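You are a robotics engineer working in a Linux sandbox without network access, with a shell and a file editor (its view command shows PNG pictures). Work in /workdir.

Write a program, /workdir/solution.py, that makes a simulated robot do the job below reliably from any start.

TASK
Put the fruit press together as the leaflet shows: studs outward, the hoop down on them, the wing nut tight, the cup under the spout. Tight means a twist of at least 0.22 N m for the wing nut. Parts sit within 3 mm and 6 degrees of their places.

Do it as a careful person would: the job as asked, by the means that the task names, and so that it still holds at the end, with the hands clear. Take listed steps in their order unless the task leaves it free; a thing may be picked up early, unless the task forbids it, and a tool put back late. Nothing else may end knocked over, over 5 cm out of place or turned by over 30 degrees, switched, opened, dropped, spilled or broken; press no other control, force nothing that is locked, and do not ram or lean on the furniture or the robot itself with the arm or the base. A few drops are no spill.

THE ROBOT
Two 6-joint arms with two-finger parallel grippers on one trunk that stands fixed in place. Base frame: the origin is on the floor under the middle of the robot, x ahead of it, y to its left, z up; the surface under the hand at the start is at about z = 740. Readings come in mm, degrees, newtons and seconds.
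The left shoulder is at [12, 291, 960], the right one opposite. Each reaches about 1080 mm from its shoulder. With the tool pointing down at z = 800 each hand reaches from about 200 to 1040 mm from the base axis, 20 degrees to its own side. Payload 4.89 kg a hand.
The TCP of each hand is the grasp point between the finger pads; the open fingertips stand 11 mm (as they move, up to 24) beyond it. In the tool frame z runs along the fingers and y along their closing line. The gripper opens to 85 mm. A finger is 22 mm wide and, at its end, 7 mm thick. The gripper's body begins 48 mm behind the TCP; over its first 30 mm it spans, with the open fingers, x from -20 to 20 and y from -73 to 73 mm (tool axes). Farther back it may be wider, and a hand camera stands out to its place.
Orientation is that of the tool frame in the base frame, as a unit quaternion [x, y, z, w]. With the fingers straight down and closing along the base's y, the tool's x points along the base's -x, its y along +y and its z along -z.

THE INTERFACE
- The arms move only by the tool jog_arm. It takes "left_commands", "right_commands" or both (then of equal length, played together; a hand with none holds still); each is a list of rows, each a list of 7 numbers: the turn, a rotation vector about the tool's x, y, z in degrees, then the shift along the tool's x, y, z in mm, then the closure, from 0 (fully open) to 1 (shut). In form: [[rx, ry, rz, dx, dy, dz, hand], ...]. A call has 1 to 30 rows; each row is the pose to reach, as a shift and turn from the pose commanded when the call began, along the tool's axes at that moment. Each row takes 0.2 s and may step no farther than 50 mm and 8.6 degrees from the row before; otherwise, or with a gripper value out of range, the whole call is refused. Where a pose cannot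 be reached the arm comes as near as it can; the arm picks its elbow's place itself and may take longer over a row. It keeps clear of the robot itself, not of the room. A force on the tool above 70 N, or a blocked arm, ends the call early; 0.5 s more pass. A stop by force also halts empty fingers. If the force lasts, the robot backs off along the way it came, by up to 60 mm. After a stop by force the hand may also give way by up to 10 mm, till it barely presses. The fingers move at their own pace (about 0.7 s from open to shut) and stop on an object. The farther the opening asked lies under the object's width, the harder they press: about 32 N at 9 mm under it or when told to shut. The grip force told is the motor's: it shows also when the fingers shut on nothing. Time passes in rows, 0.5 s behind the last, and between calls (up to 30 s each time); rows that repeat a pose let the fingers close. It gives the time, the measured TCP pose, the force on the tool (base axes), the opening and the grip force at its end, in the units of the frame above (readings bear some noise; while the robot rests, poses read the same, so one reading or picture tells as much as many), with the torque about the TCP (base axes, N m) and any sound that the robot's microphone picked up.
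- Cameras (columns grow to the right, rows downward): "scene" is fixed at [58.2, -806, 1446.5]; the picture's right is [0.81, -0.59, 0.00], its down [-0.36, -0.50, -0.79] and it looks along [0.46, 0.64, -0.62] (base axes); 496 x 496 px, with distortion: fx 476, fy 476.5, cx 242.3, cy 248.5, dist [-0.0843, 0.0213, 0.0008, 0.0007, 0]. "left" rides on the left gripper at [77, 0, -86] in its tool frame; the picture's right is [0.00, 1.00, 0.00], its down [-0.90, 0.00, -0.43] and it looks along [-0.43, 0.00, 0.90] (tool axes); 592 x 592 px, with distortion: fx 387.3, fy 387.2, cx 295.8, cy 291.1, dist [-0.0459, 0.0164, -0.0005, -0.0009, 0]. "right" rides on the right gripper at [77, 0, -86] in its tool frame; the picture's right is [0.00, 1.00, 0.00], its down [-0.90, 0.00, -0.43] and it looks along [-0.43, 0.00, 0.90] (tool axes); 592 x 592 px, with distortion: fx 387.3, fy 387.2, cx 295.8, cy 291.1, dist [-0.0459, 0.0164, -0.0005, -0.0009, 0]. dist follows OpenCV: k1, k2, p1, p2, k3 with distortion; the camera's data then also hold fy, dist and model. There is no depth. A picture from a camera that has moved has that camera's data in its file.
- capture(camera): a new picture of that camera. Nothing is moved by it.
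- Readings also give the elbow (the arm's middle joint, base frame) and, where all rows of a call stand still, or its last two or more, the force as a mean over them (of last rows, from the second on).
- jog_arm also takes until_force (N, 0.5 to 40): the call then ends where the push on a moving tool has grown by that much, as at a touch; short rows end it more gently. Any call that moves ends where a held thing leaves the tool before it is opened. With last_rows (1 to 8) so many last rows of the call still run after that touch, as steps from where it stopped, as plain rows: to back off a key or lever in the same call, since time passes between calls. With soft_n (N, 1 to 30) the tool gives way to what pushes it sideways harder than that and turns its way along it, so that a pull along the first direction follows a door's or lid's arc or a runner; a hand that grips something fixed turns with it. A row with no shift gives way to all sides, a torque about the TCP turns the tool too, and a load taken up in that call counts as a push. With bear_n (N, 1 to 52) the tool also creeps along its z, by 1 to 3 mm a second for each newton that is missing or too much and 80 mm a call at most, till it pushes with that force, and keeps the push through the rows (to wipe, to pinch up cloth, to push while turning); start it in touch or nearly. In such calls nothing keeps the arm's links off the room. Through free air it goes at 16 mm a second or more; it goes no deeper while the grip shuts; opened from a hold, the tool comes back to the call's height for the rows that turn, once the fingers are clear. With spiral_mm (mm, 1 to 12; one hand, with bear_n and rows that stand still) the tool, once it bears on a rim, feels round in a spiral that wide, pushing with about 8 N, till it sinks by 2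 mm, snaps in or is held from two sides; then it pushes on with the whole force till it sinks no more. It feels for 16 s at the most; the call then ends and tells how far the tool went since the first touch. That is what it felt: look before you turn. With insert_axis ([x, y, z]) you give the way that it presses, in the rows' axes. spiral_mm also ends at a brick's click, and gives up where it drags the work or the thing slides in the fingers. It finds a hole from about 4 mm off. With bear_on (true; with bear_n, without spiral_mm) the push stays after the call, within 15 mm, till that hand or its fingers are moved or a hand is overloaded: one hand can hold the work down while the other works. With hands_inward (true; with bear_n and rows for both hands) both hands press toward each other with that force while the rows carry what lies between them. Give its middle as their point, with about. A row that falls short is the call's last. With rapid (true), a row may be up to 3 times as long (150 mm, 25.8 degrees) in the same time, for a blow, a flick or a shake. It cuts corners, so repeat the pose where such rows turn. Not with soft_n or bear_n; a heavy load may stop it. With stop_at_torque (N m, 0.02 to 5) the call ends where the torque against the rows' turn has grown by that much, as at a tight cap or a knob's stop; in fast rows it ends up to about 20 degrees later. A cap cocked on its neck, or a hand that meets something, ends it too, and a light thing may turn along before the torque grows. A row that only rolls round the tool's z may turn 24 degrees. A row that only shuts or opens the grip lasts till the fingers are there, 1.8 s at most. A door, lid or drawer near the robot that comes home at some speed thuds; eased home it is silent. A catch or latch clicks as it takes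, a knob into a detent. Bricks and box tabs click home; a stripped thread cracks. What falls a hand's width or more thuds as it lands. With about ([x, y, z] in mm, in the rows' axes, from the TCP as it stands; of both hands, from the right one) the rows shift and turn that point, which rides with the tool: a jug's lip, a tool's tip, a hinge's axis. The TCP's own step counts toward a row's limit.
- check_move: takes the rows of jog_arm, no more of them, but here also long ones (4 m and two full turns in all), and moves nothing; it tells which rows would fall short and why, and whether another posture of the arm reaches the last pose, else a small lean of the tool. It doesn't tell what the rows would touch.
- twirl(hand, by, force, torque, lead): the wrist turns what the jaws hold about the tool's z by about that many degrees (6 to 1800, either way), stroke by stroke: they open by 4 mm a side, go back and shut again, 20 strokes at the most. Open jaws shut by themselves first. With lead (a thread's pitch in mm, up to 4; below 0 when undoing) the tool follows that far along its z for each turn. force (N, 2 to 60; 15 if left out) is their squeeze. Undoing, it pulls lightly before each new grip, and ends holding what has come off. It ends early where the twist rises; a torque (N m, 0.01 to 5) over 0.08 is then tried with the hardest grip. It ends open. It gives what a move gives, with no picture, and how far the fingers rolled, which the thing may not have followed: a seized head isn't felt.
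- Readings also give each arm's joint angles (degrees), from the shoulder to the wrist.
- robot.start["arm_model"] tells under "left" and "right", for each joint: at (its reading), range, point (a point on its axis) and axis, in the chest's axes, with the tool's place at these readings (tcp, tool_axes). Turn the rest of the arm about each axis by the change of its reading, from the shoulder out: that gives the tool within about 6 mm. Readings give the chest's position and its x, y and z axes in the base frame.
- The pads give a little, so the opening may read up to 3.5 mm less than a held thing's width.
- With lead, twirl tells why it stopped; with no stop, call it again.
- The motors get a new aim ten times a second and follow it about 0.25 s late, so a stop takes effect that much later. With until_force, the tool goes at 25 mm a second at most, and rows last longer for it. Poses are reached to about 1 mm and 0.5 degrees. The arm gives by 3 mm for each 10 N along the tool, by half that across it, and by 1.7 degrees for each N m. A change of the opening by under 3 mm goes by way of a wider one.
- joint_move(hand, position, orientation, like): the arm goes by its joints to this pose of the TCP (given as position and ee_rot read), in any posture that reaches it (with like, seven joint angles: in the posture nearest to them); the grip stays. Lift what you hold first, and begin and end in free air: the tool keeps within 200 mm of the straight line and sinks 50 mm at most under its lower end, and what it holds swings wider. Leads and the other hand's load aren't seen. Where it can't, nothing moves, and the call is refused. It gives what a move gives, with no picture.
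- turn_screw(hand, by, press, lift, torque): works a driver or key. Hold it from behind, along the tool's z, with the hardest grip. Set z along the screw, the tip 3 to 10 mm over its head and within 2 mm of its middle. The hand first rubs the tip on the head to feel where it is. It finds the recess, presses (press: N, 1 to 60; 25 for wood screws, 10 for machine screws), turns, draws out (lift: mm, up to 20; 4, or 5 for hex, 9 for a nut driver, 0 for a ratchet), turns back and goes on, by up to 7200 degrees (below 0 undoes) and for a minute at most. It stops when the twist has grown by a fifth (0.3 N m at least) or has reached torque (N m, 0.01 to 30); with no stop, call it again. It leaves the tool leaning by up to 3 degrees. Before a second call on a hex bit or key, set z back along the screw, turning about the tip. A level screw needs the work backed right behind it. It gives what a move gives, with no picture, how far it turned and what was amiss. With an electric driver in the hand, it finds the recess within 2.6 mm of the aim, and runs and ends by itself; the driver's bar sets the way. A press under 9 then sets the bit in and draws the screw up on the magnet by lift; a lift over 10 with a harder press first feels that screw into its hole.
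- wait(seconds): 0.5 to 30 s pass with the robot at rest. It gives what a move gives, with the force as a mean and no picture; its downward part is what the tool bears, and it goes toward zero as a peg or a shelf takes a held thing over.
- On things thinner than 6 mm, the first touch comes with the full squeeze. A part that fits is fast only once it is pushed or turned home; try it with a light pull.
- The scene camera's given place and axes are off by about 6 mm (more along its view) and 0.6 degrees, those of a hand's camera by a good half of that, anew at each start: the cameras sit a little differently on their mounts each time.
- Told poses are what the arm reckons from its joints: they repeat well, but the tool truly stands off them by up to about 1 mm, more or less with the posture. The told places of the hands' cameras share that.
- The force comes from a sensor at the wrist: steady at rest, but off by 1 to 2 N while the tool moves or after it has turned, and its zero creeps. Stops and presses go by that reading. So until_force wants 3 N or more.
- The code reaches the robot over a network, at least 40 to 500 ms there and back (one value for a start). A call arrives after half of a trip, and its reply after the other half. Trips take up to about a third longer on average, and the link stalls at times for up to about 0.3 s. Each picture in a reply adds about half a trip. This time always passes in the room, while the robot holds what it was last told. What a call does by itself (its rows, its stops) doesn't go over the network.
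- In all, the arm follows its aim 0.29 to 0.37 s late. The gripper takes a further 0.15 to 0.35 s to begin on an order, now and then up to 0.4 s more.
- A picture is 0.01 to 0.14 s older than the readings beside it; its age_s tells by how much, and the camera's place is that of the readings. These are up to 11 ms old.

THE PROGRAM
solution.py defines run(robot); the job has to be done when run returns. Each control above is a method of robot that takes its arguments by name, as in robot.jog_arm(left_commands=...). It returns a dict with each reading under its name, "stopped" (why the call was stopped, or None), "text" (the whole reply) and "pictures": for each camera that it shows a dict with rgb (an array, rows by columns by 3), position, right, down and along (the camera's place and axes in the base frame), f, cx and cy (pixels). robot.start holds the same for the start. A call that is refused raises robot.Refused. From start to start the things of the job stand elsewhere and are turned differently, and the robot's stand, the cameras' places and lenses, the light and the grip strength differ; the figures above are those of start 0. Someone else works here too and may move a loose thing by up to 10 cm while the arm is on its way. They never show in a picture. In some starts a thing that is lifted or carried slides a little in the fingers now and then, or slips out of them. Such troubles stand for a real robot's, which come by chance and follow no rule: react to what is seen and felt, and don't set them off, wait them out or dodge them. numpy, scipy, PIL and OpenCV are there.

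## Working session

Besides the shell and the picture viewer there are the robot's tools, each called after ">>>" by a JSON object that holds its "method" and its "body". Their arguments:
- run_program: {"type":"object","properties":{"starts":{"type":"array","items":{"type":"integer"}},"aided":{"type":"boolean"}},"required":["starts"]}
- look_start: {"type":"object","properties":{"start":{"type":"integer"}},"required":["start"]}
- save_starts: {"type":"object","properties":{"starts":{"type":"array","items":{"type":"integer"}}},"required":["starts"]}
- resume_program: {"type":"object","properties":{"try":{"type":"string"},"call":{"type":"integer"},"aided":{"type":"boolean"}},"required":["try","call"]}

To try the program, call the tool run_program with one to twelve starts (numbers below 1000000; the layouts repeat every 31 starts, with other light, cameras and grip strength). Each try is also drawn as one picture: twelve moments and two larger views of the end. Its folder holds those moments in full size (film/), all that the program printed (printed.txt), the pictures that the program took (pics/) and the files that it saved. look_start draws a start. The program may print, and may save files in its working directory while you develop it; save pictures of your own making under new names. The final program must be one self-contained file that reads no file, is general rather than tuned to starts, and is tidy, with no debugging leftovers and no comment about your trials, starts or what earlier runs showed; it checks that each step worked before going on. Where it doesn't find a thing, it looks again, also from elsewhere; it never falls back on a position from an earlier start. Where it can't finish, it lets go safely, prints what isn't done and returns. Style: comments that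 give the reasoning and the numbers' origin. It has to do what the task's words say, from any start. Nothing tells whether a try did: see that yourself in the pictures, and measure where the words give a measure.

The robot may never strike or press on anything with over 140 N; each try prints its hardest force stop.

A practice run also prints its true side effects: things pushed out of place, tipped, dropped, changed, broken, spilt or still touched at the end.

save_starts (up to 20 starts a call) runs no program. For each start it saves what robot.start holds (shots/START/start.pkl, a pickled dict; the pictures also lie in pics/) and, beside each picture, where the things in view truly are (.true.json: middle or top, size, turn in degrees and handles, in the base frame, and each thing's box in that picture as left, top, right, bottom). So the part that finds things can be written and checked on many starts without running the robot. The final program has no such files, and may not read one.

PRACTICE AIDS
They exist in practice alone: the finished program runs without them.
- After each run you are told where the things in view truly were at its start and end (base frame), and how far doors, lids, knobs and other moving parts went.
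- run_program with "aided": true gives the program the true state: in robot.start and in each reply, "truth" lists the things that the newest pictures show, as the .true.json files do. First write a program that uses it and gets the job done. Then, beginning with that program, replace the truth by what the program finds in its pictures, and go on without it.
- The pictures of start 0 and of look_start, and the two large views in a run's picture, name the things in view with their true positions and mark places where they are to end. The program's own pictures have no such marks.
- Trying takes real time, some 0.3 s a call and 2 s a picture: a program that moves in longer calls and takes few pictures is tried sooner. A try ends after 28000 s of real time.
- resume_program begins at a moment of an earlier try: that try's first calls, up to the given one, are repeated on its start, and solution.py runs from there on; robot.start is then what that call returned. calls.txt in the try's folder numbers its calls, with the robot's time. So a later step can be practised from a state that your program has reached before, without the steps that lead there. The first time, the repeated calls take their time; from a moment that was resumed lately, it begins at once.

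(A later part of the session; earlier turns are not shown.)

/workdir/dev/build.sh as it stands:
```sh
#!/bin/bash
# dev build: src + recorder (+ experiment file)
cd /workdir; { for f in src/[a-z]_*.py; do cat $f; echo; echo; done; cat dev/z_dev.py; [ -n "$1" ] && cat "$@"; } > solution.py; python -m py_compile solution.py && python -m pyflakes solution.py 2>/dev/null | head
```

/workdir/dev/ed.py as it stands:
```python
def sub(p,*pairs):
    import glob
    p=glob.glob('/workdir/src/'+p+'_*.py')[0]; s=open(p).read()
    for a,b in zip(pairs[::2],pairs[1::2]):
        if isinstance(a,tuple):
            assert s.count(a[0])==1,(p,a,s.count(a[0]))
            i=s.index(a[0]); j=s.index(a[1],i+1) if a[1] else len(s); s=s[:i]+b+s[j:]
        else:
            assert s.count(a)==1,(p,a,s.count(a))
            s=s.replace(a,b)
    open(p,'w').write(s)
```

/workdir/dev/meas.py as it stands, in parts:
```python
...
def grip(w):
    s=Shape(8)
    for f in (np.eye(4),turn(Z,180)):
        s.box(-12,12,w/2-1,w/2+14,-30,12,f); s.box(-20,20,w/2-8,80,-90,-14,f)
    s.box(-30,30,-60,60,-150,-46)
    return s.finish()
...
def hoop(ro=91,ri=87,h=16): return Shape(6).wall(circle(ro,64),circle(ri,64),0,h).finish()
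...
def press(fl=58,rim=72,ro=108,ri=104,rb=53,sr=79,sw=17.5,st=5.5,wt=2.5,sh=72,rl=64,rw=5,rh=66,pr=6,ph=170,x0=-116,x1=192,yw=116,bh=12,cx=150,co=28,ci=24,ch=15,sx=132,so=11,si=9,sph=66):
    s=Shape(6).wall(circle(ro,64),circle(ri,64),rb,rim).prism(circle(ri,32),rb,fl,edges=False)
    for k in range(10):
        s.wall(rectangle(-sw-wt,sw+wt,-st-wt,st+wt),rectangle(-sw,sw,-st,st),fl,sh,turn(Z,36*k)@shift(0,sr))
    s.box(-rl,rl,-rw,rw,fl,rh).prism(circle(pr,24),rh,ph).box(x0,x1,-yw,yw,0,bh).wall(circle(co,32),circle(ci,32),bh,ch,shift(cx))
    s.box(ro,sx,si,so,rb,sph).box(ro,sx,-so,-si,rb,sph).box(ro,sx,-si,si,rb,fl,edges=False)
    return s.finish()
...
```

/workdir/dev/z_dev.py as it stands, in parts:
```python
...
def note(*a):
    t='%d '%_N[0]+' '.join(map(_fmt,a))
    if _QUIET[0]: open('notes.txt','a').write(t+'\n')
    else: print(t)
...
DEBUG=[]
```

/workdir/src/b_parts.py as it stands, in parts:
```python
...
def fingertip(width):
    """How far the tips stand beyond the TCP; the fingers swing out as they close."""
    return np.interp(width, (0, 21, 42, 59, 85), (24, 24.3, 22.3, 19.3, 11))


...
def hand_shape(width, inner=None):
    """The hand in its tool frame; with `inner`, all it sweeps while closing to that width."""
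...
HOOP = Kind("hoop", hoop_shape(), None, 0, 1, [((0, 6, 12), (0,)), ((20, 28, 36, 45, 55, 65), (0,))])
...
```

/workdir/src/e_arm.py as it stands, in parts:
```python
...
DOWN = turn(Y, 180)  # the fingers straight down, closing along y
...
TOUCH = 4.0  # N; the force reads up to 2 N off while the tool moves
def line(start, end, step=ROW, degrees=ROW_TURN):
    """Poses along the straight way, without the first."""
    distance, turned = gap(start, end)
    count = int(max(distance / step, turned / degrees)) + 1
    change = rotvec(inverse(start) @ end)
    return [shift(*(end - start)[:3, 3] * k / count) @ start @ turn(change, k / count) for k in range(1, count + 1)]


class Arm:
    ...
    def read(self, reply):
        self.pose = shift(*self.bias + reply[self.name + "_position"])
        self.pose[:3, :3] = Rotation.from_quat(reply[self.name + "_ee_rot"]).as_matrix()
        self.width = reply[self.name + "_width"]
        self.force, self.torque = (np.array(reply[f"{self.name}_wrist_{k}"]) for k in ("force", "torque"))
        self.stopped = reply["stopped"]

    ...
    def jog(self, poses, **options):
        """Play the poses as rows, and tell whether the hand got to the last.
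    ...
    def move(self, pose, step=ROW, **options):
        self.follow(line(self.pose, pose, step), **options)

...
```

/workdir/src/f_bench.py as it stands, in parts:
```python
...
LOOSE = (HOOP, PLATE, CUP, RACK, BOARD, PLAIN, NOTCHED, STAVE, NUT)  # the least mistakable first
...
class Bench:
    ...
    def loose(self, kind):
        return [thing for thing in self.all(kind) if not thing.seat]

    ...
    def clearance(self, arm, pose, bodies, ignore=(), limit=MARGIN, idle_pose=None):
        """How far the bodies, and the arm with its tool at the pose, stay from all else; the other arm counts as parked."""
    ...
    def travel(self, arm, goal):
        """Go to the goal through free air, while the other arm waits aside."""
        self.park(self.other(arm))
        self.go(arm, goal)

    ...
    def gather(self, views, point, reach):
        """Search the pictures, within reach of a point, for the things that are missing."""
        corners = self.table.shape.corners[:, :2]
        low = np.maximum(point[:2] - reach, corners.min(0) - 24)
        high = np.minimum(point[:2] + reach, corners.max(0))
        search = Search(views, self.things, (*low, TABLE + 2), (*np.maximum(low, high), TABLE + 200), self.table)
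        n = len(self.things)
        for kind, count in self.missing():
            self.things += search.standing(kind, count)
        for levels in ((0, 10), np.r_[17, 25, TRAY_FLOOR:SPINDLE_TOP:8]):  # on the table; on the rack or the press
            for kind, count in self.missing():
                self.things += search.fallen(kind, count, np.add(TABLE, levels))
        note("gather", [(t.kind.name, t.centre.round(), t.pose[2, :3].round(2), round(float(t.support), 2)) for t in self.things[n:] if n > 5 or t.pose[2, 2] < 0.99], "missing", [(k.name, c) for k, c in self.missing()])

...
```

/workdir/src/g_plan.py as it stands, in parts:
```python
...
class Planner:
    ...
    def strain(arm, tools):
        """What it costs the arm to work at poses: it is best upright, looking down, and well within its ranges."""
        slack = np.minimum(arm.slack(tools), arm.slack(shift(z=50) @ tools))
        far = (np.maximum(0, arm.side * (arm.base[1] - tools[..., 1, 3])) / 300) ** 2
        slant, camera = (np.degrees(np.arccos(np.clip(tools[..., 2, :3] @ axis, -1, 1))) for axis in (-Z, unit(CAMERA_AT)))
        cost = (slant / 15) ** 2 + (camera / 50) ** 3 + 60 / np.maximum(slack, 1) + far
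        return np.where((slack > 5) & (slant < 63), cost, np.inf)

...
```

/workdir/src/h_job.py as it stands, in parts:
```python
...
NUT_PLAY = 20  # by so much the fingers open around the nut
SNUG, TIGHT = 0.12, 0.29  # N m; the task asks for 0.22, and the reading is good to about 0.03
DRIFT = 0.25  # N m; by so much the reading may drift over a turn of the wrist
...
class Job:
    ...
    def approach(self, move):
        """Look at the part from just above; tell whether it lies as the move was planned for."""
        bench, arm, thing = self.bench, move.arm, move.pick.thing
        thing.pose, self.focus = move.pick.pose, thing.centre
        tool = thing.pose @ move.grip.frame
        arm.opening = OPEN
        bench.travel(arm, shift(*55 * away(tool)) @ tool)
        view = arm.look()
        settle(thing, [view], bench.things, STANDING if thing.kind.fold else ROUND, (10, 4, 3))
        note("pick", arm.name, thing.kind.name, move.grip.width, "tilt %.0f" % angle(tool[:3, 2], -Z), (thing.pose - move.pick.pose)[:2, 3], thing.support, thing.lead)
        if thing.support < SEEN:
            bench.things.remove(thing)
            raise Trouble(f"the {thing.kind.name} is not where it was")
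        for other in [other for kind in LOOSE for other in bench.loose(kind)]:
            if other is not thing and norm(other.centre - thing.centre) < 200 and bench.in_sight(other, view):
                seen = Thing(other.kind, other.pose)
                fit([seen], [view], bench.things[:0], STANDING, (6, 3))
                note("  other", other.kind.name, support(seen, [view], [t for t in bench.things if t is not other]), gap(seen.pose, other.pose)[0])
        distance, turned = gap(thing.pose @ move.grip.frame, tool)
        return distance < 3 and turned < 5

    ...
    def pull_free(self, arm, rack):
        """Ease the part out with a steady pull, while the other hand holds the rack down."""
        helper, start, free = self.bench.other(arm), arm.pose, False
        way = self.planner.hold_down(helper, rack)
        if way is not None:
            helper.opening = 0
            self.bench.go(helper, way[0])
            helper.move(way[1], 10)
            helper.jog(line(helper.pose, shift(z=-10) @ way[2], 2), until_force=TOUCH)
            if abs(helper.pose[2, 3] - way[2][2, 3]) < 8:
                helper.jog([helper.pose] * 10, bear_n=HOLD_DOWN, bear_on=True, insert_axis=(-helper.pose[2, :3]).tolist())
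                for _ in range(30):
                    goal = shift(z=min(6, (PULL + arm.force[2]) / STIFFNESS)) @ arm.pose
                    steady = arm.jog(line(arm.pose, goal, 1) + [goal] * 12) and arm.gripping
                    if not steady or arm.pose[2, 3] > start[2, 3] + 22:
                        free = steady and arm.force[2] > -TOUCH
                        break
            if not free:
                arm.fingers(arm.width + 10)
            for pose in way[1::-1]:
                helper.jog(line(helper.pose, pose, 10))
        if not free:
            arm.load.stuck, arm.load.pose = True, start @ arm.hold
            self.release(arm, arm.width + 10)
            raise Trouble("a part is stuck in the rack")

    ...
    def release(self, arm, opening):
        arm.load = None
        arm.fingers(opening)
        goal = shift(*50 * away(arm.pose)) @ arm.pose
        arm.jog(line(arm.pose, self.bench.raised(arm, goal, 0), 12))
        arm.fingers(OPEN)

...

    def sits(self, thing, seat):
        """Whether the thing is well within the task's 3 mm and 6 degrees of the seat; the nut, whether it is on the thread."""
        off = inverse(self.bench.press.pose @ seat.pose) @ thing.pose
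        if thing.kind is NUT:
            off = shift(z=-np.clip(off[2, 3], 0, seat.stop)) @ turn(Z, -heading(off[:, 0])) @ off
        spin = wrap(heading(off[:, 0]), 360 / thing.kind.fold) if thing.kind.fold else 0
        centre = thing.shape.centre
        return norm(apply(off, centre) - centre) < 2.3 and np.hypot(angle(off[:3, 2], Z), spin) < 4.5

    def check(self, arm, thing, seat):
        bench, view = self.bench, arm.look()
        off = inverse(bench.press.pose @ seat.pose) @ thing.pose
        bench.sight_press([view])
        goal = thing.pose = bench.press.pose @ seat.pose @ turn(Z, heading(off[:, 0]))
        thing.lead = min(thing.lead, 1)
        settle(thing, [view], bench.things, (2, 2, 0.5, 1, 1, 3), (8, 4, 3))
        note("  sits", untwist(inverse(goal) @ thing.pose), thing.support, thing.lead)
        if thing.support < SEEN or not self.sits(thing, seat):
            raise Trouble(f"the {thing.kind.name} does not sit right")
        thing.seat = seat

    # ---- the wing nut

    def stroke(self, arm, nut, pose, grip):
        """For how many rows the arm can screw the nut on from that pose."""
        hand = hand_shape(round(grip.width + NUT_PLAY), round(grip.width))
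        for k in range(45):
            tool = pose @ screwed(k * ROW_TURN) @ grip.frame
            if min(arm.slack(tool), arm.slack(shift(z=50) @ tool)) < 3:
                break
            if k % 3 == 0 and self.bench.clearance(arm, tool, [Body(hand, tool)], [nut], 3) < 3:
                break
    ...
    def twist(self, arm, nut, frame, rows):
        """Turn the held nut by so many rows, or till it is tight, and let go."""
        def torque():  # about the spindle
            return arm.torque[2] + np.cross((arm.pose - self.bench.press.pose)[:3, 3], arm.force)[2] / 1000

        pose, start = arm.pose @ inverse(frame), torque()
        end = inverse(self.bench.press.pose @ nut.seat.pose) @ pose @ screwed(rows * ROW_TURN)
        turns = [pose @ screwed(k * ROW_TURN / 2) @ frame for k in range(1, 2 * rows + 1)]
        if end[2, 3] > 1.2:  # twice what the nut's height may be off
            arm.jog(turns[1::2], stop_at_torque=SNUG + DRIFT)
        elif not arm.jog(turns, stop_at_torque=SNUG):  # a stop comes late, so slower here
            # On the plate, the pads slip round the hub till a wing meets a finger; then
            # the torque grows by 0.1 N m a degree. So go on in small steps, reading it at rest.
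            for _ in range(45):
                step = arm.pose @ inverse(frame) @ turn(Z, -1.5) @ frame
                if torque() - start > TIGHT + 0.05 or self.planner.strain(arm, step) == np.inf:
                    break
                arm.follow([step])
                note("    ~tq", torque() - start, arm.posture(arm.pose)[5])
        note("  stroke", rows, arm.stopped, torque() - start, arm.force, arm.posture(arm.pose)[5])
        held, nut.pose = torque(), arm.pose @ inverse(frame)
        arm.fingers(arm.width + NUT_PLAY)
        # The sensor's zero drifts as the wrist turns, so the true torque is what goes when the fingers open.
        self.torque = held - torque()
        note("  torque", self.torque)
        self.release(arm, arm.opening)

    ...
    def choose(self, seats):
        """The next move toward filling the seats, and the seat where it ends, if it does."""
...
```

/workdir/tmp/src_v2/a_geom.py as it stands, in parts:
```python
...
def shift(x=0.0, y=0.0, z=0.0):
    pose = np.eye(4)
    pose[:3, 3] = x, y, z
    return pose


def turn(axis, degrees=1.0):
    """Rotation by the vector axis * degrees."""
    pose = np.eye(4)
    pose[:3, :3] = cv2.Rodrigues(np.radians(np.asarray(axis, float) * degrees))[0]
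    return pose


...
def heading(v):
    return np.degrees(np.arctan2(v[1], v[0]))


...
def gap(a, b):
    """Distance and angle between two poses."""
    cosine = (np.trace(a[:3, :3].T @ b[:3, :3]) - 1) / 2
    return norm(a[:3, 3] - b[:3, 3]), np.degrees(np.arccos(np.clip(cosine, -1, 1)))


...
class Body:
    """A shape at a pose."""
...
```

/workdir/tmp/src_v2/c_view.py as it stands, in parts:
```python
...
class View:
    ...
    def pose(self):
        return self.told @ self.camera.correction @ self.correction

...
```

```bash
cd /workdir; cat src/d_find.py
```

```text
# --------------------------------------------------------------------------
# Finding things: colour says where a thing can be, edge directions rank the
# poses there, and the best of these are fitted and must be well confirmed.
# --------------------------------------------------------------------------

GRID = 4.0  # mm; about three pixels from a viewing distance
SEEN = 0.4  # share of confirmed edges; a true pose has 0.5 to 0.8, chance under 0.3


def yaws(kind, rest=np.eye(4)):
    """The rest turned about the vertical, in steps that move its ends by about 7 mm."""
    fold = kind.fold if abs(rest[2, 2]) > 0.999 else 1
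    if fold == 0:
        return [rest]
    reach = norm(apply(rest, kind.shape.corners - kind.shape.centre)[:, :2]).max()
    count = int(np.ceil(2 * np.pi * reach / 7.5 / fold))
    return [turn(Z, 360 / fold * k / count) @ rest for k in range(count)]


def colour_share(views, covers, colour, low, cells, farthest=800):
    """For each cell of a grid, the share of the pictures that show the colour there."""
    nx, ny, nz = cells
    votes, voters = np.zeros((2, nz, nx, ny), np.float32)
    rows, columns = np.ogrid[:nx, :ny]
    for view, cover in zip(views, covers):
        both = np.dstack([cv2.dilate(np.float32(view.likeness(colour)), np.ones((5, 5))), cover])
        matrix = view.matrix
        for k in range(nz):
            warp = np.c_[GRID * matrix[:, 1], GRID * matrix[:, 0], apply(matrix, low + GRID * k * Z)]
            layer = cv2.warpPerspective(both, warp, (ny, nx), flags=cv2.INTER_NEAREST | cv2.WARP_INVERSE_MAP)
            depth = warp[2, 0] * columns + warp[2, 1] * rows + warp[2, 2]
            sees = (depth > 40) & (depth < np.minimum(layer[..., 1], farthest))
            votes[k] += sees * layer[..., 0]
            voters[k] += sees
    return np.moveaxis(votes / (voters + 0.05), 0, 2)


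def plan_view(views, colour, height, farthest):
    """The colour's share on a level plane over all that the arms reach, and that plane's corner."""
    low = np.array([0, -1100, height])
    cells = int(1400 / GRID), int(2200 / GRID), 1
    return colour_share(views, [view.cover([]) for view in views], colour, low, cells, farthest)[..., 0], low


def table_top(views):
    """The room over the table: its edges are where most rows and columns of the grey area end."""
    share, low = plan_view(views, "grey", TABLE, 900)
    bare = cv2.morphologyEx(np.uint8(share > 0.6), cv2.MORPH_OPEN, np.ones((3, 3)))
    labels = cv2.connectedComponents(bare)[1]
    sizes = np.bincount(labels.ravel(), bare.ravel())
    top = sizes[labels] >= 0.5 * sizes.max()
    edges = []
    for axis, area in enumerate((top, top.T)):
        area = area[:, area.any(0)]
        first, last = (np.convolve(np.bincount(a.argmax(0), minlength=3), (1, 2, 1), "same").argmax() for a in (area, area[::-1]))
        edges += [low[axis] + GRID * first, low[axis] + GRID * (len(area) - 1 - last)]
    return Body(Shape(200).box(*edges, TABLE - 100, TABLE + 400).finish(), np.eye(4))


def best_poses(views, covers, kind, rotation, places, count=30):
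    """The best poses among the places, by how well edges in the pictures run along the thing's."""
    shape = kind.shape
    points, tangents, side_a, side_b = (apply(rotation, v[kind.edges]).astype(np.float32) for v in
                                        (shape.points, shape.tangents, shape.side_a, shape.side_b))
    # Edges along the thing and across it are summed apart: a rail of the rack has only the first.
    lengthwise = abs(shape.tangents[kind.edges, shape.size.argmax()]) > 0.7
    groups = np.c_[lengthwise, ~lengthwise].astype(np.float32)
    total, seen = np.zeros((2, len(places), 2))
    for view, cover in zip(views, covers):
        pixels, depths = view.project(places + points.mean(0))
        size = view.lens[0, 0] * shape.radius / 2 / np.maximum(depths, 1)
        inside = np.all(abs(pixels - view.lens[:2, 2]) < view.lens[:2, 2] + size[:, None], 1)
        live = np.flatnonzero(inside & (depths > 60) & (total.sum(1) + 5 > 0.3 * seen.sum(1)))
        if len(live) == 0:
            continue
        matrix = view.matrix.astype(np.float32)
        ahead = tangents @ matrix[:, :3].T
        for batch in np.array_split(live, len(live) // 2000 + 1):
            to_eye = (view.eye - places[batch]).astype(np.float32)
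            rays = apply(matrix, places[batch].astype(np.float32))[:, None] + points @ matrix[:, :3].T
            pixels = rays[..., :2] / np.maximum(rays[..., 2:], 1)
            behind = lookup(cover, pixels)
            visible = (rays[..., 2] < behind) & (
                (to_eye @ side_a.T > np.sum(points * side_a, 1)) | (to_eye @ side_b.T > np.sum(points * side_b, 1)))
            dx, dy = (ahead[:, k] - pixels[..., k] * ahead[:, 2] for k in (0, 1))
            grain = lookup(view.grain, pixels)
            along = (grain[..., 0] * (dy * dy - dx * dx) - 2 * grain[..., 1] * dx * dy) / (dx * dx + dy * dy + 1)
            # An edge against the bare table is rarely there by chance, so it counts more.
            total[batch] += along * visible * np.where(behind < FAR, 1, 1.5) @ groups
            seen[batch] += visible @ groups
    score = np.sort(total / (seen + 20)) @ (0.75, 0.25)
    best = []
    while len(best) < count and len(score) and score.max() > 0.08:
        place = places[score.argmax()]
        best.append((score.max(), shift(*place) @ rotation))
        score[norm(places - place) < 2.5 * GRID] = 0
    return best


class Search:
    """Looks for things within a box over the table, in a set of pictures."""

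    def __init__(self, views, known, low, high, table):
        self.views, self.known, self.table = views, list(known), table
        self.debug = DEBUG
        self.low = np.array(low, float)
        self.cells = np.ceil((np.array(high) - self.low) / GRID).astype(int) + 1
        self.covers = [view.cover(self.known) for view in views]
        self.wood = colour_share(self.views, self.covers, "wood", self.low, self.cells)
        self.tops = np.full(self.cells[:2], TABLE)  # how high the known things are around each place
        self.explain(self.known)

    def explain(self, bodies):
        """Known things take up their room, hide what is behind, and their edges speak for nothing else."""
        for cells in np.array_split(np.argwhere(self.wood > 0.3), 8):
            points = self.low + GRID * cells
            taken = self.table.distance(points, 50) > 25
            for body in bodies:
                taken |= body.distance(points, 1) < 0.1
            self.wood[tuple(cells[taken].T)] = 0
        for x, y, z in (point for body in bodies if body.kind is not LEAFLET for point in body.cloud):
            i, j = np.maximum(((x, y) - self.low[:2]) // GRID, -5).astype(int)
            patch = self.tops[max(0, i - 4):i + 5, max(0, j - 4):j + 5]
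            np.maximum(patch, z, out=patch)
        for view, cover in zip(self.views, self.covers):
            np.minimum(cover, view.cover(bodies), out=cover)
            for match in (m for body in bodies for m in matches(body, [view], self.known, 2)):
                step = 0.65 * match.body.shape.spacing * match.body.shape.tangents[match.which] @ match.body.pose[:3, :3].T
                ends = view.project(np.stack([match.points() - step, match.points() + step], 1))[0]
                cv2.polylines(cover, list(np.round(ends).astype(np.int32)), False, 0, 3)

    def confirmed(self, thing):
        """Whether two pictures or more show edges of the thing's own, and in all directions: rails alone won't do."""
        views = best_views(thing, self.views)
        # A notched block has nearly all edges of a plain one, but a plain one lacks a good quarter of a notched one's.
        if thing.kind is PLAIN and thing.stands and support(Thing(NOTCHED, thing.pose), views, self.known) > thing.support - 0.1:
            return False
        shown, due, witnesses = np.zeros((3, 3)), np.eye(3), 0
        for match in matches(thing, views, self.known, 3):
            own = lookup(self.covers[self.views.index(match.view)], match.pixels) > 0
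            slopes, weights, lengths = match.slopes(np.eye(4))[:, :3], match.residuals(1.2)[1] * own, match.lengths * own
            shown += slopes.T @ (slopes * weights[:, None])
            due += slopes.T @ (slopes * lengths[:, None])
            witnesses += weights.sum() > 0.3 * lengths.sum() + 5
        weakest = np.linalg.eigvals(np.linalg.solve(due, shown)).real.min()
        self.debug.append((thing, weakest, witnesses))
        return witnesses > 1 and (weakest > 0.3 or thing.kind in (LEAFLET, RACK))

    def places(self, kind, rotation, level):
        """Where the thing can be, turned that way and standing on that level."""
        height = level - apply(rotation, kind.shape.corners)[:, 2].min()
        skin = apply(rotation, kind.skin if kind.colour else [(0, 0, 0)])
        layer = max(0, int(round((height + skin[0, 2] - self.low[2]) / GRID)))
        possible = self.wood[:, :, layer:layer + 1] > (0.45 if kind.colour else -1)
        places = np.r_[self.low[:2] - skin[0, :2], height] + GRID * np.argwhere(possible)
        if level > TABLE + 10:  # something must be under it
            cells = np.clip((places + skin.mean(0) - self.low)[:, :2] // GRID, 0, self.cells[:2] - 1).astype(int)
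            places = places[self.tops[tuple(cells.T)] > level - 5]
        if kind.colour is None:
            return places[self.table.distance(places, 50) < 0]
        lack = np.zeros(len(places))
        for n, point in enumerate(skin if len(places) else ()):
            cell = np.clip(np.round((places + point - self.low) / GRID).astype(int), 0, self.cells - 1)
            lack += 1 - self.wood[tuple(cell.T)]
            keep = lack < 0.7 + 0.17 * n
            places, lack = places[keep], lack[keep]
        return places

    def find(self, kind, count, rotations, levels, play=STANDING):
        """Up to `count` well confirmed things that run into nothing."""
        ranked = [each for rotation in rotations for each in best_poses(
            self.views, self.covers, kind, rotation, np.vstack([self.places(kind, rotation, level) for level in levels]))]
        candidates = (Thing(kind, pose) for _, pose in sorted(ranked, key=lambda each: -each[0])[:3000])
        found, spots = [], []
        for _ in range(4):  # a few at a time, since the first few nearly always do
            tried = []
            for thing in candidates:
                if sum(norm(thing.centre - spot) < 20 for spot in spots) < 3 and self.free(thing, 5):
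                    spots.append(thing.centre)
                    settle(thing, self.views, self.known, play, (7, 3))
                    tried.append(thing)
                    if len(tried) >= 4 * (count - len(found)) + 5:
                        break
            for thing in sorted(tried, key=lambda each: -each.support):
                if thing.support > SEEN and self.free(thing, 3) and self.confirmed(thing):
                    found.append(thing)
                    self.known.append(thing)
                    self.explain([thing])
                if len(found) == count:
                    return found
        return found

    def free(self, thing, slack):
        """Whether the thing can be there: borne by something, and within nothing but a thin rail of the rack."""
        if thing.bottom < TABLE - slack or self.table.distance(thing.centre[None], 50)[0] > 20:
            return False
        if any(thing.clearance(other, 0) < -slack - 3 * (other.kind is RACK) or norm(thing.centre - other.centre) < 8
               for other in self.known):
            return False
        return thing.bottom < TABLE + 2 * slack or any(o.distance(thing.cloud, 9).min() < 2 * slack for o in self.known)

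    def standing(self, kind, count):
        return self.find(kind, count, yaws(kind), (TABLE, TABLE + 10) if kind is STAVE else (TABLE,))

    def fallen(self, kind, count, levels):
        """Things in any other attitude: lying flat, and failing that, propped on something."""
        found = []
        for tilts, spins in kind.tumbles:
            if len(found) < count:
                rests = [turn(X, tilt) @ turn(Z, spin) for tilt in tilts for spin in spins]
                rotations = [rotation for rest in rests for rotation in yaws(kind, rest)]
                found += self.find(kind, count - len(found), rotations, levels, ANYHOW)
        return found


def best_views(body, views, count=5):
    """The pictures that show most of the body, and from closest."""
    points = body.cloud[::len(body.shape.cloud) // 20]
    worth = [view.shows(points).mean() / norm(view.eye - body.centre) for view in views]
    return [views[i] for i in np.argsort(worth)[::-1][:count] if worth[i] > 0.3 * max(worth)]


def settle(thing, views, others, play, reaches, frame=None):
    """Fit the thing to the pictures; of a stave, try all four ways round."""
    views = best_views(thing, views)
    fit([thing], views, others, play, reaches, frame)
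    thing.support = support(thing, views, others)
    if thing.kind in (PLAIN, HOOP) and thing.pose[2, 2] < 0:  # these are the same either way up
        thing.pose = thing.pose @ about(thing.shape.centre, turn(Y, 180))
    if thing.kind is STAVE and thing.support > 0.25:
        first, results = thing.pose, []
        for k, flip in enumerate(STAVE_FLIPS):
            thing.pose = first @ flip
            if k:
                fit([thing], views, others, play, (5, 3), frame)
            share = support(thing, views, others)
            # Earlier evidence speaks for the way it was; and a stud cannot be in the table.
            merit = (10 * share + sum(stud_evidence(thing, view, others) for view in views)
                     + (k == 0) * min(thing.lead, 3) - 0.5 * max(0, TABLE - 1.5 - thing.bottom))
            results.append((merit, share, thing.pose))
        results.sort(key=lambda each: -each[0])
        _, thing.support, thing.pose = results[0]
        thing.lead = results[0][0] - results[1][0]


def red_disc(views):
    """Where the pictures show most of a red disc as big as the tray, and how much of it."""
    red, low = plan_view(views, "red", TABLE + TRAY_FLOOR + 6, 3000)
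    disc = cv2.getStructuringElement(cv2.MORPH_ELLIPSE, (int(220 / GRID),) * 2).astype(np.float32)
    share = cv2.filter2D(red, -1, disc / disc.sum(), borderType=cv2.BORDER_CONSTANT)
    best = np.argwhere(share >= share.max() - 0.02).mean(0)
    return low + GRID * np.r_[best, 0], share.max()


def press_poses(views, near, reach):
    """The likeliest poses of the press within reach of a point."""
    covers = [view.cover([]) for view in views]
    steps = np.arange(-reach, reach + 1, GRID)
    places = np.array([(near[0] + x, near[1] + y, TABLE) for x in steps for y in steps])
    ranked = [each for rotation in yaws(PRESS) for each in best_poses(views, covers, PRESS, rotation, places, 2)]
    return [pose for _, pose in sorted(ranked, key=lambda each: -each[0])[:5]]


def press_in(view, near):
    """The press as one picture shows it, or None."""
    tried = [Thing(PRESS, pose) for pose in press_poses([view], near, 32)]
    for press in tried:
        settle(press, [view], [], (8, 8, 8, 0.6, 0.6, 10), (10, 6, 3))
    return max((press for press in tried if press.support > SEEN), key=lambda press: press.support, default=None)


def calibrate(sightings):
    """One pose of the press, and the cameras' mounts, that explain how each picture shows it.

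    A mount's error turns with the hand and the press does not, so pictures
    from several sides tell them apart.
    """
    views = [view for view, _ in sightings]
    adjust = with_cameras(views)
    plays = np.ravel([STANDING] + [each.play for each in adjust])
    points = PRESS.shape.points[PRESS.edges]
    seen = np.array([view.project(apply(press.pose, points))[0] for view, press in sightings])
    start = upright(sightings[0][1].pose)
    press = Thing(PRESS, start)

    def misfit(steps):
        press.pose = start @ twist(steps[:6])
        for each, step in zip(adjust, steps[6:].reshape(-1, 6)):
            each.correction = twist(step)
        errors = [view.project(apply(press.pose, points))[0] for view in views] - seen
        return np.r_[errors.ravel() / EDGE_NOISE, steps / plays]

    misfit(least_squares(misfit, 0 * plays, x_scale=plays).x)
    fit([press], views, [], STANDING, (4, 3), adjust=adjust)
    return press


def with_cameras(views):
    return list({view.camera: None for view in views}) + views
```

```bash
cd /workdir; for d in runs/0[12]*_start*; do [ -f $d/notes.txt ] && awk -v d=${d##*start} '/ pick /{k=$4} /  sits/{if (k=="hoop") {gsub(/[][]/,""); printf "%s:%.1f/%.1f ", d, sqrt($3*$3+$4*$4), $5}}' $d/notes.txt; done; echo; for kind in half-round notched plain pressure stave cup; do cat runs/02[0-8]*_start*/notes.txt | awk -v kk=$kind '/ pick /{k=$4} /  sits/{if (k==kk) {gsub(/[][]/,""); print sqrt($3*$3+$4*$4+$5*$5)}}' | sort -n | awk -v kk=$kind '{a[NR]=$1} END{print kk, NR, a[int(NR/2)], a[int(NR*0.9)], a[NR-2], a[NR-1], a[NR]}'; done
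```

```text
2:0.1/0.0 67:0.9/-0.1 69:1.7/0.0 72:0.5/0.0 75:0.9/0.0 100:0.6/0.1 105:2.0/-0.1 109:1.6/0.1 111:1.6/0.0 119:1.2/0.1 93:1.9/-0.2 99:0.4/0.0 130:0.7/0.0 132:2.2/0.1 148:0.4/0.0 151:0.6/0.0 152:1.2/0.0 153:1.4/0.1 156:0.4/0.1 159:1.5/0.1 160:0.6/-0.1 161:2.5/0.1 164:0.7/0.0 166:0.3/0.1 169:0.9/0.0 170:1.1/0.0 174:0.3/0.1 
half-round 34 0.648074 0.943398 1.06771 1.17047 1.23693
notched 34 0.6 0.768115 0.812404 0.83666 1.08167
plain 34 0.714143 0.943398 1.00499 1.0198 1.45258
pressure 17 0.424264 0.72111 0.72111 0.728011 0.860233
stave 169 0.616441 0.969536 1.22066 1.33417 1.7088
cup 13 1.03441 1.67631 1.67631 2.29347 2.41868
```

```bash
cd /workdir; cat > tmp/e.py <<'EOF'
exec(open('dev/ed.py').read())
sub('h',
 ('        for other in [other for kind in LOOSE for other in bench.loose(kind)]:', '        distance, turned = gap(thing.pose @ move.grip.frame, tool)'), '',
 'if abs(helper.pose[2, 3] - way[2][2, 3]) < 8:', 'if abs(helper.pose[2, 3] - way[2][2, 3]) < 14:  # in the channel, or on one of its rails',
 'SNUG, TIGHT = 0.12, 0.29', 'SNUG, TIGHT = 0.12, 0.27',
 'TIGHT + 0.05', 'TIGHT + 0.08',
 '''    def sits(self, thing, seat):
        """Whether the thing is well within the task's 3 mm and 6 degrees of the seat; the nut, whether it is on the thread."""''',
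 '''    def sits(self, thing, seat, within=2.3):
        """Whether the thing is well within the task's 3 mm and 6 degrees of the seat; the nut, whether it is on the thread."""''',
 'centre) < 2.3 and', 'centre) < within and',
 '''    # ---- the wing nut
''', '''    def centre_hoop(self, hoop, seat):
        """Push the hoop to the middle with the side of the shut fingers: the staves can lean enough to leave it 3 mm off."""
        home = (self.bench.press.pose @ seat.pose)[:3, 3]
        beside = shift(*home) @ turn(Z, heading(hoop.centre - home)) @ shift(HOOP.shape.size[0] / 2 + 11, 0, 8)
        out = shift(*12 * beside[:3, 0])
        tools = [beside @ turn(X, tilt) @ turn(Z, yaw) @ DOWN @ shift(z=-fingertip(0)) for tilt in (0, 20, -20) for yaw in (0, 180)]
        cost, arm, tool = min(((self.planner.strain(arm, out @ tool), arm, tool) for arm in self.bench.arms for tool in tools
                               if self.bench.clearance(arm, out @ tool, [Body(hand_shape(0), out @ tool)]) > 4),
                              key=lambda each: each[0], default=(np.inf, None, None))
        if cost == np.inf:
            return False
        arm.opening, self.focus = 0, home
        self.bench.travel(arm, shift(z=50) @ out @ tool)
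        arm.move(out @ tool, 5, until_force=TOUCH)
        arm.jog(line(arm.pose, tool, 1.3), until_force=TOUCH)
        arm.move(out @ tool)
        self.release(arm, 0)
        self.check(arm, hoop, seat)
        return True

    # ---- the wing nut
''',
 '''                thing.seat = seat
                return
        self.move, _ = move, seat = self.choose(seats)
        if move is None:
            note("no move", seats[0].kind.name)
''', '''                thing.seat = seat
                return
            if thing.kind is HOOP and self.sits(thing, seat, 6) and self.centre_hoop(thing, seat):
                return
        self.move, _ = move, seat = self.choose(seats)
        if move is None:
            note("no move", seats[0].kind.name)
            for thing, seat in itertools.product(bench.loose(seats[0].kind), seats):
                if self.sits(thing, seat, 3):  # it cannot be bettered, and will do
                    thing.seat = seat
                    return
''')
sub('d', '        self.debug = DEBUG\n', '        self.debug = DEBUG  # DEV\n', 'self.debug.append((thing, weakest, witnesses))', 'self.debug.append((thing, weakest, witnesses))  # DEV')
sub('f', '        n = len(self.things)\n', '        n = len(self.things)  # DEV\n')
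EOF
python tmp/e.py; cat dev/xr.py; grep -n -A12 "pick.*hoop" runs/028_start161/notes.txt | cut -c1-150 | head -30
```

```text
class _Enough(BaseException): pass
def experiment(robot):
    """resume: /workdir/tmp/resume.txt has lines 'run call limit'; the one whose clock matches is used"""
    best=[]
    for l in open('/workdir/tmp/resume.txt'):
        r,n,lim=l.split(); f=open(f'/workdir/runs/{r}/log.pkl','rb'); k=-1
        while k<int(n):
            e=_pk.load(f); k+=not isinstance(e[2],str)
            if not isinstance(e[2],str) and 'clock' in e[2]: c=e[2]['clock']
        best.append((abs(c-robot.start['clock']),r,n,int(lim)))
    _,r,n,lim=min(best); job=Job(robot); restore(job,f'/workdir/runs/{r}/snap{n}.pkl'); job.bench.explore=lambda:None; job.bench.surveys=1
    adv=job.advance
    def advance(seats):
        if _N[0]>lim: raise Trouble('enough')
        return adv(seats)
    job.advance=advance; rec=job.recover; job.recover=lambda:_N[0]>lim or rec()
    globals()['Job']=lambda robot:job
    _run(robot)
178:449 pick left hoop 3 tilt 45 [0.9 2.1] 0.62 0.00
179-453   width 3.50 3
180-457   press [-0.8 0.5 -0.1 0 0 0.1] 0.52
181-457   load [0.1 -0.5 -0.4 0.5 0.6 0.4] 0.80 0.77 SLID
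182-460   peck 0 0 [0.5 0.6 -3] False
183-464   press [0 -0.7 -0.1 -0.1 -0.1 0.1] 0.54
184-464   sits [0.9 2.3 0.1 -0.2 -0.3 -0.3] 0.72 0.00
185-464 TROUBLE the hoop does not sit right
186-472 snap t=946
187-472 no move hoop
188-510 gather [] missing []
189-510 snap t=1028
190-510 no move hoop
```

```bash
cd /workdir; cat > dev/x9.py <<'EOF'
_sits=Job.sits; _ch=Job.centre_hoop; _nudged=[]
def _sits2(s,thing,seat,within=2.3):
    return _sits(s,thing,seat,0.9 if thing.kind is HOOP and within==2.3 and not _nudged else within)
def _ch2(s,h,seat):
    _nudged.append(1); note('  nudge',(h.pose-s.bench.press.pose)[:2,3]); r=_ch(s,h,seat); note('  nudged',r); return r
Job.sits=_sits2; Job.centre_hoop=_ch2
EOF
dev/build.sh dev/x9.py; python - <<'EOF'
for l in (17,20,21,22,23,25,30,6,27,28): print(l, next(s for s in range(175,300) if s%31==l), end='; ')
EOF
free -m | head -2; df -h /workdir | tail -1
```

```text
17 203; 20 175; 21 176; 22 177; 23 178; 25 180; 30 185; 6 192; 27 182; 28 183;                total        used        free      shared  buff/cache   available
Mem:            3984         337        3159          13         727        3647
/dev/vda        252G  4.5G   77G   6% /
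```

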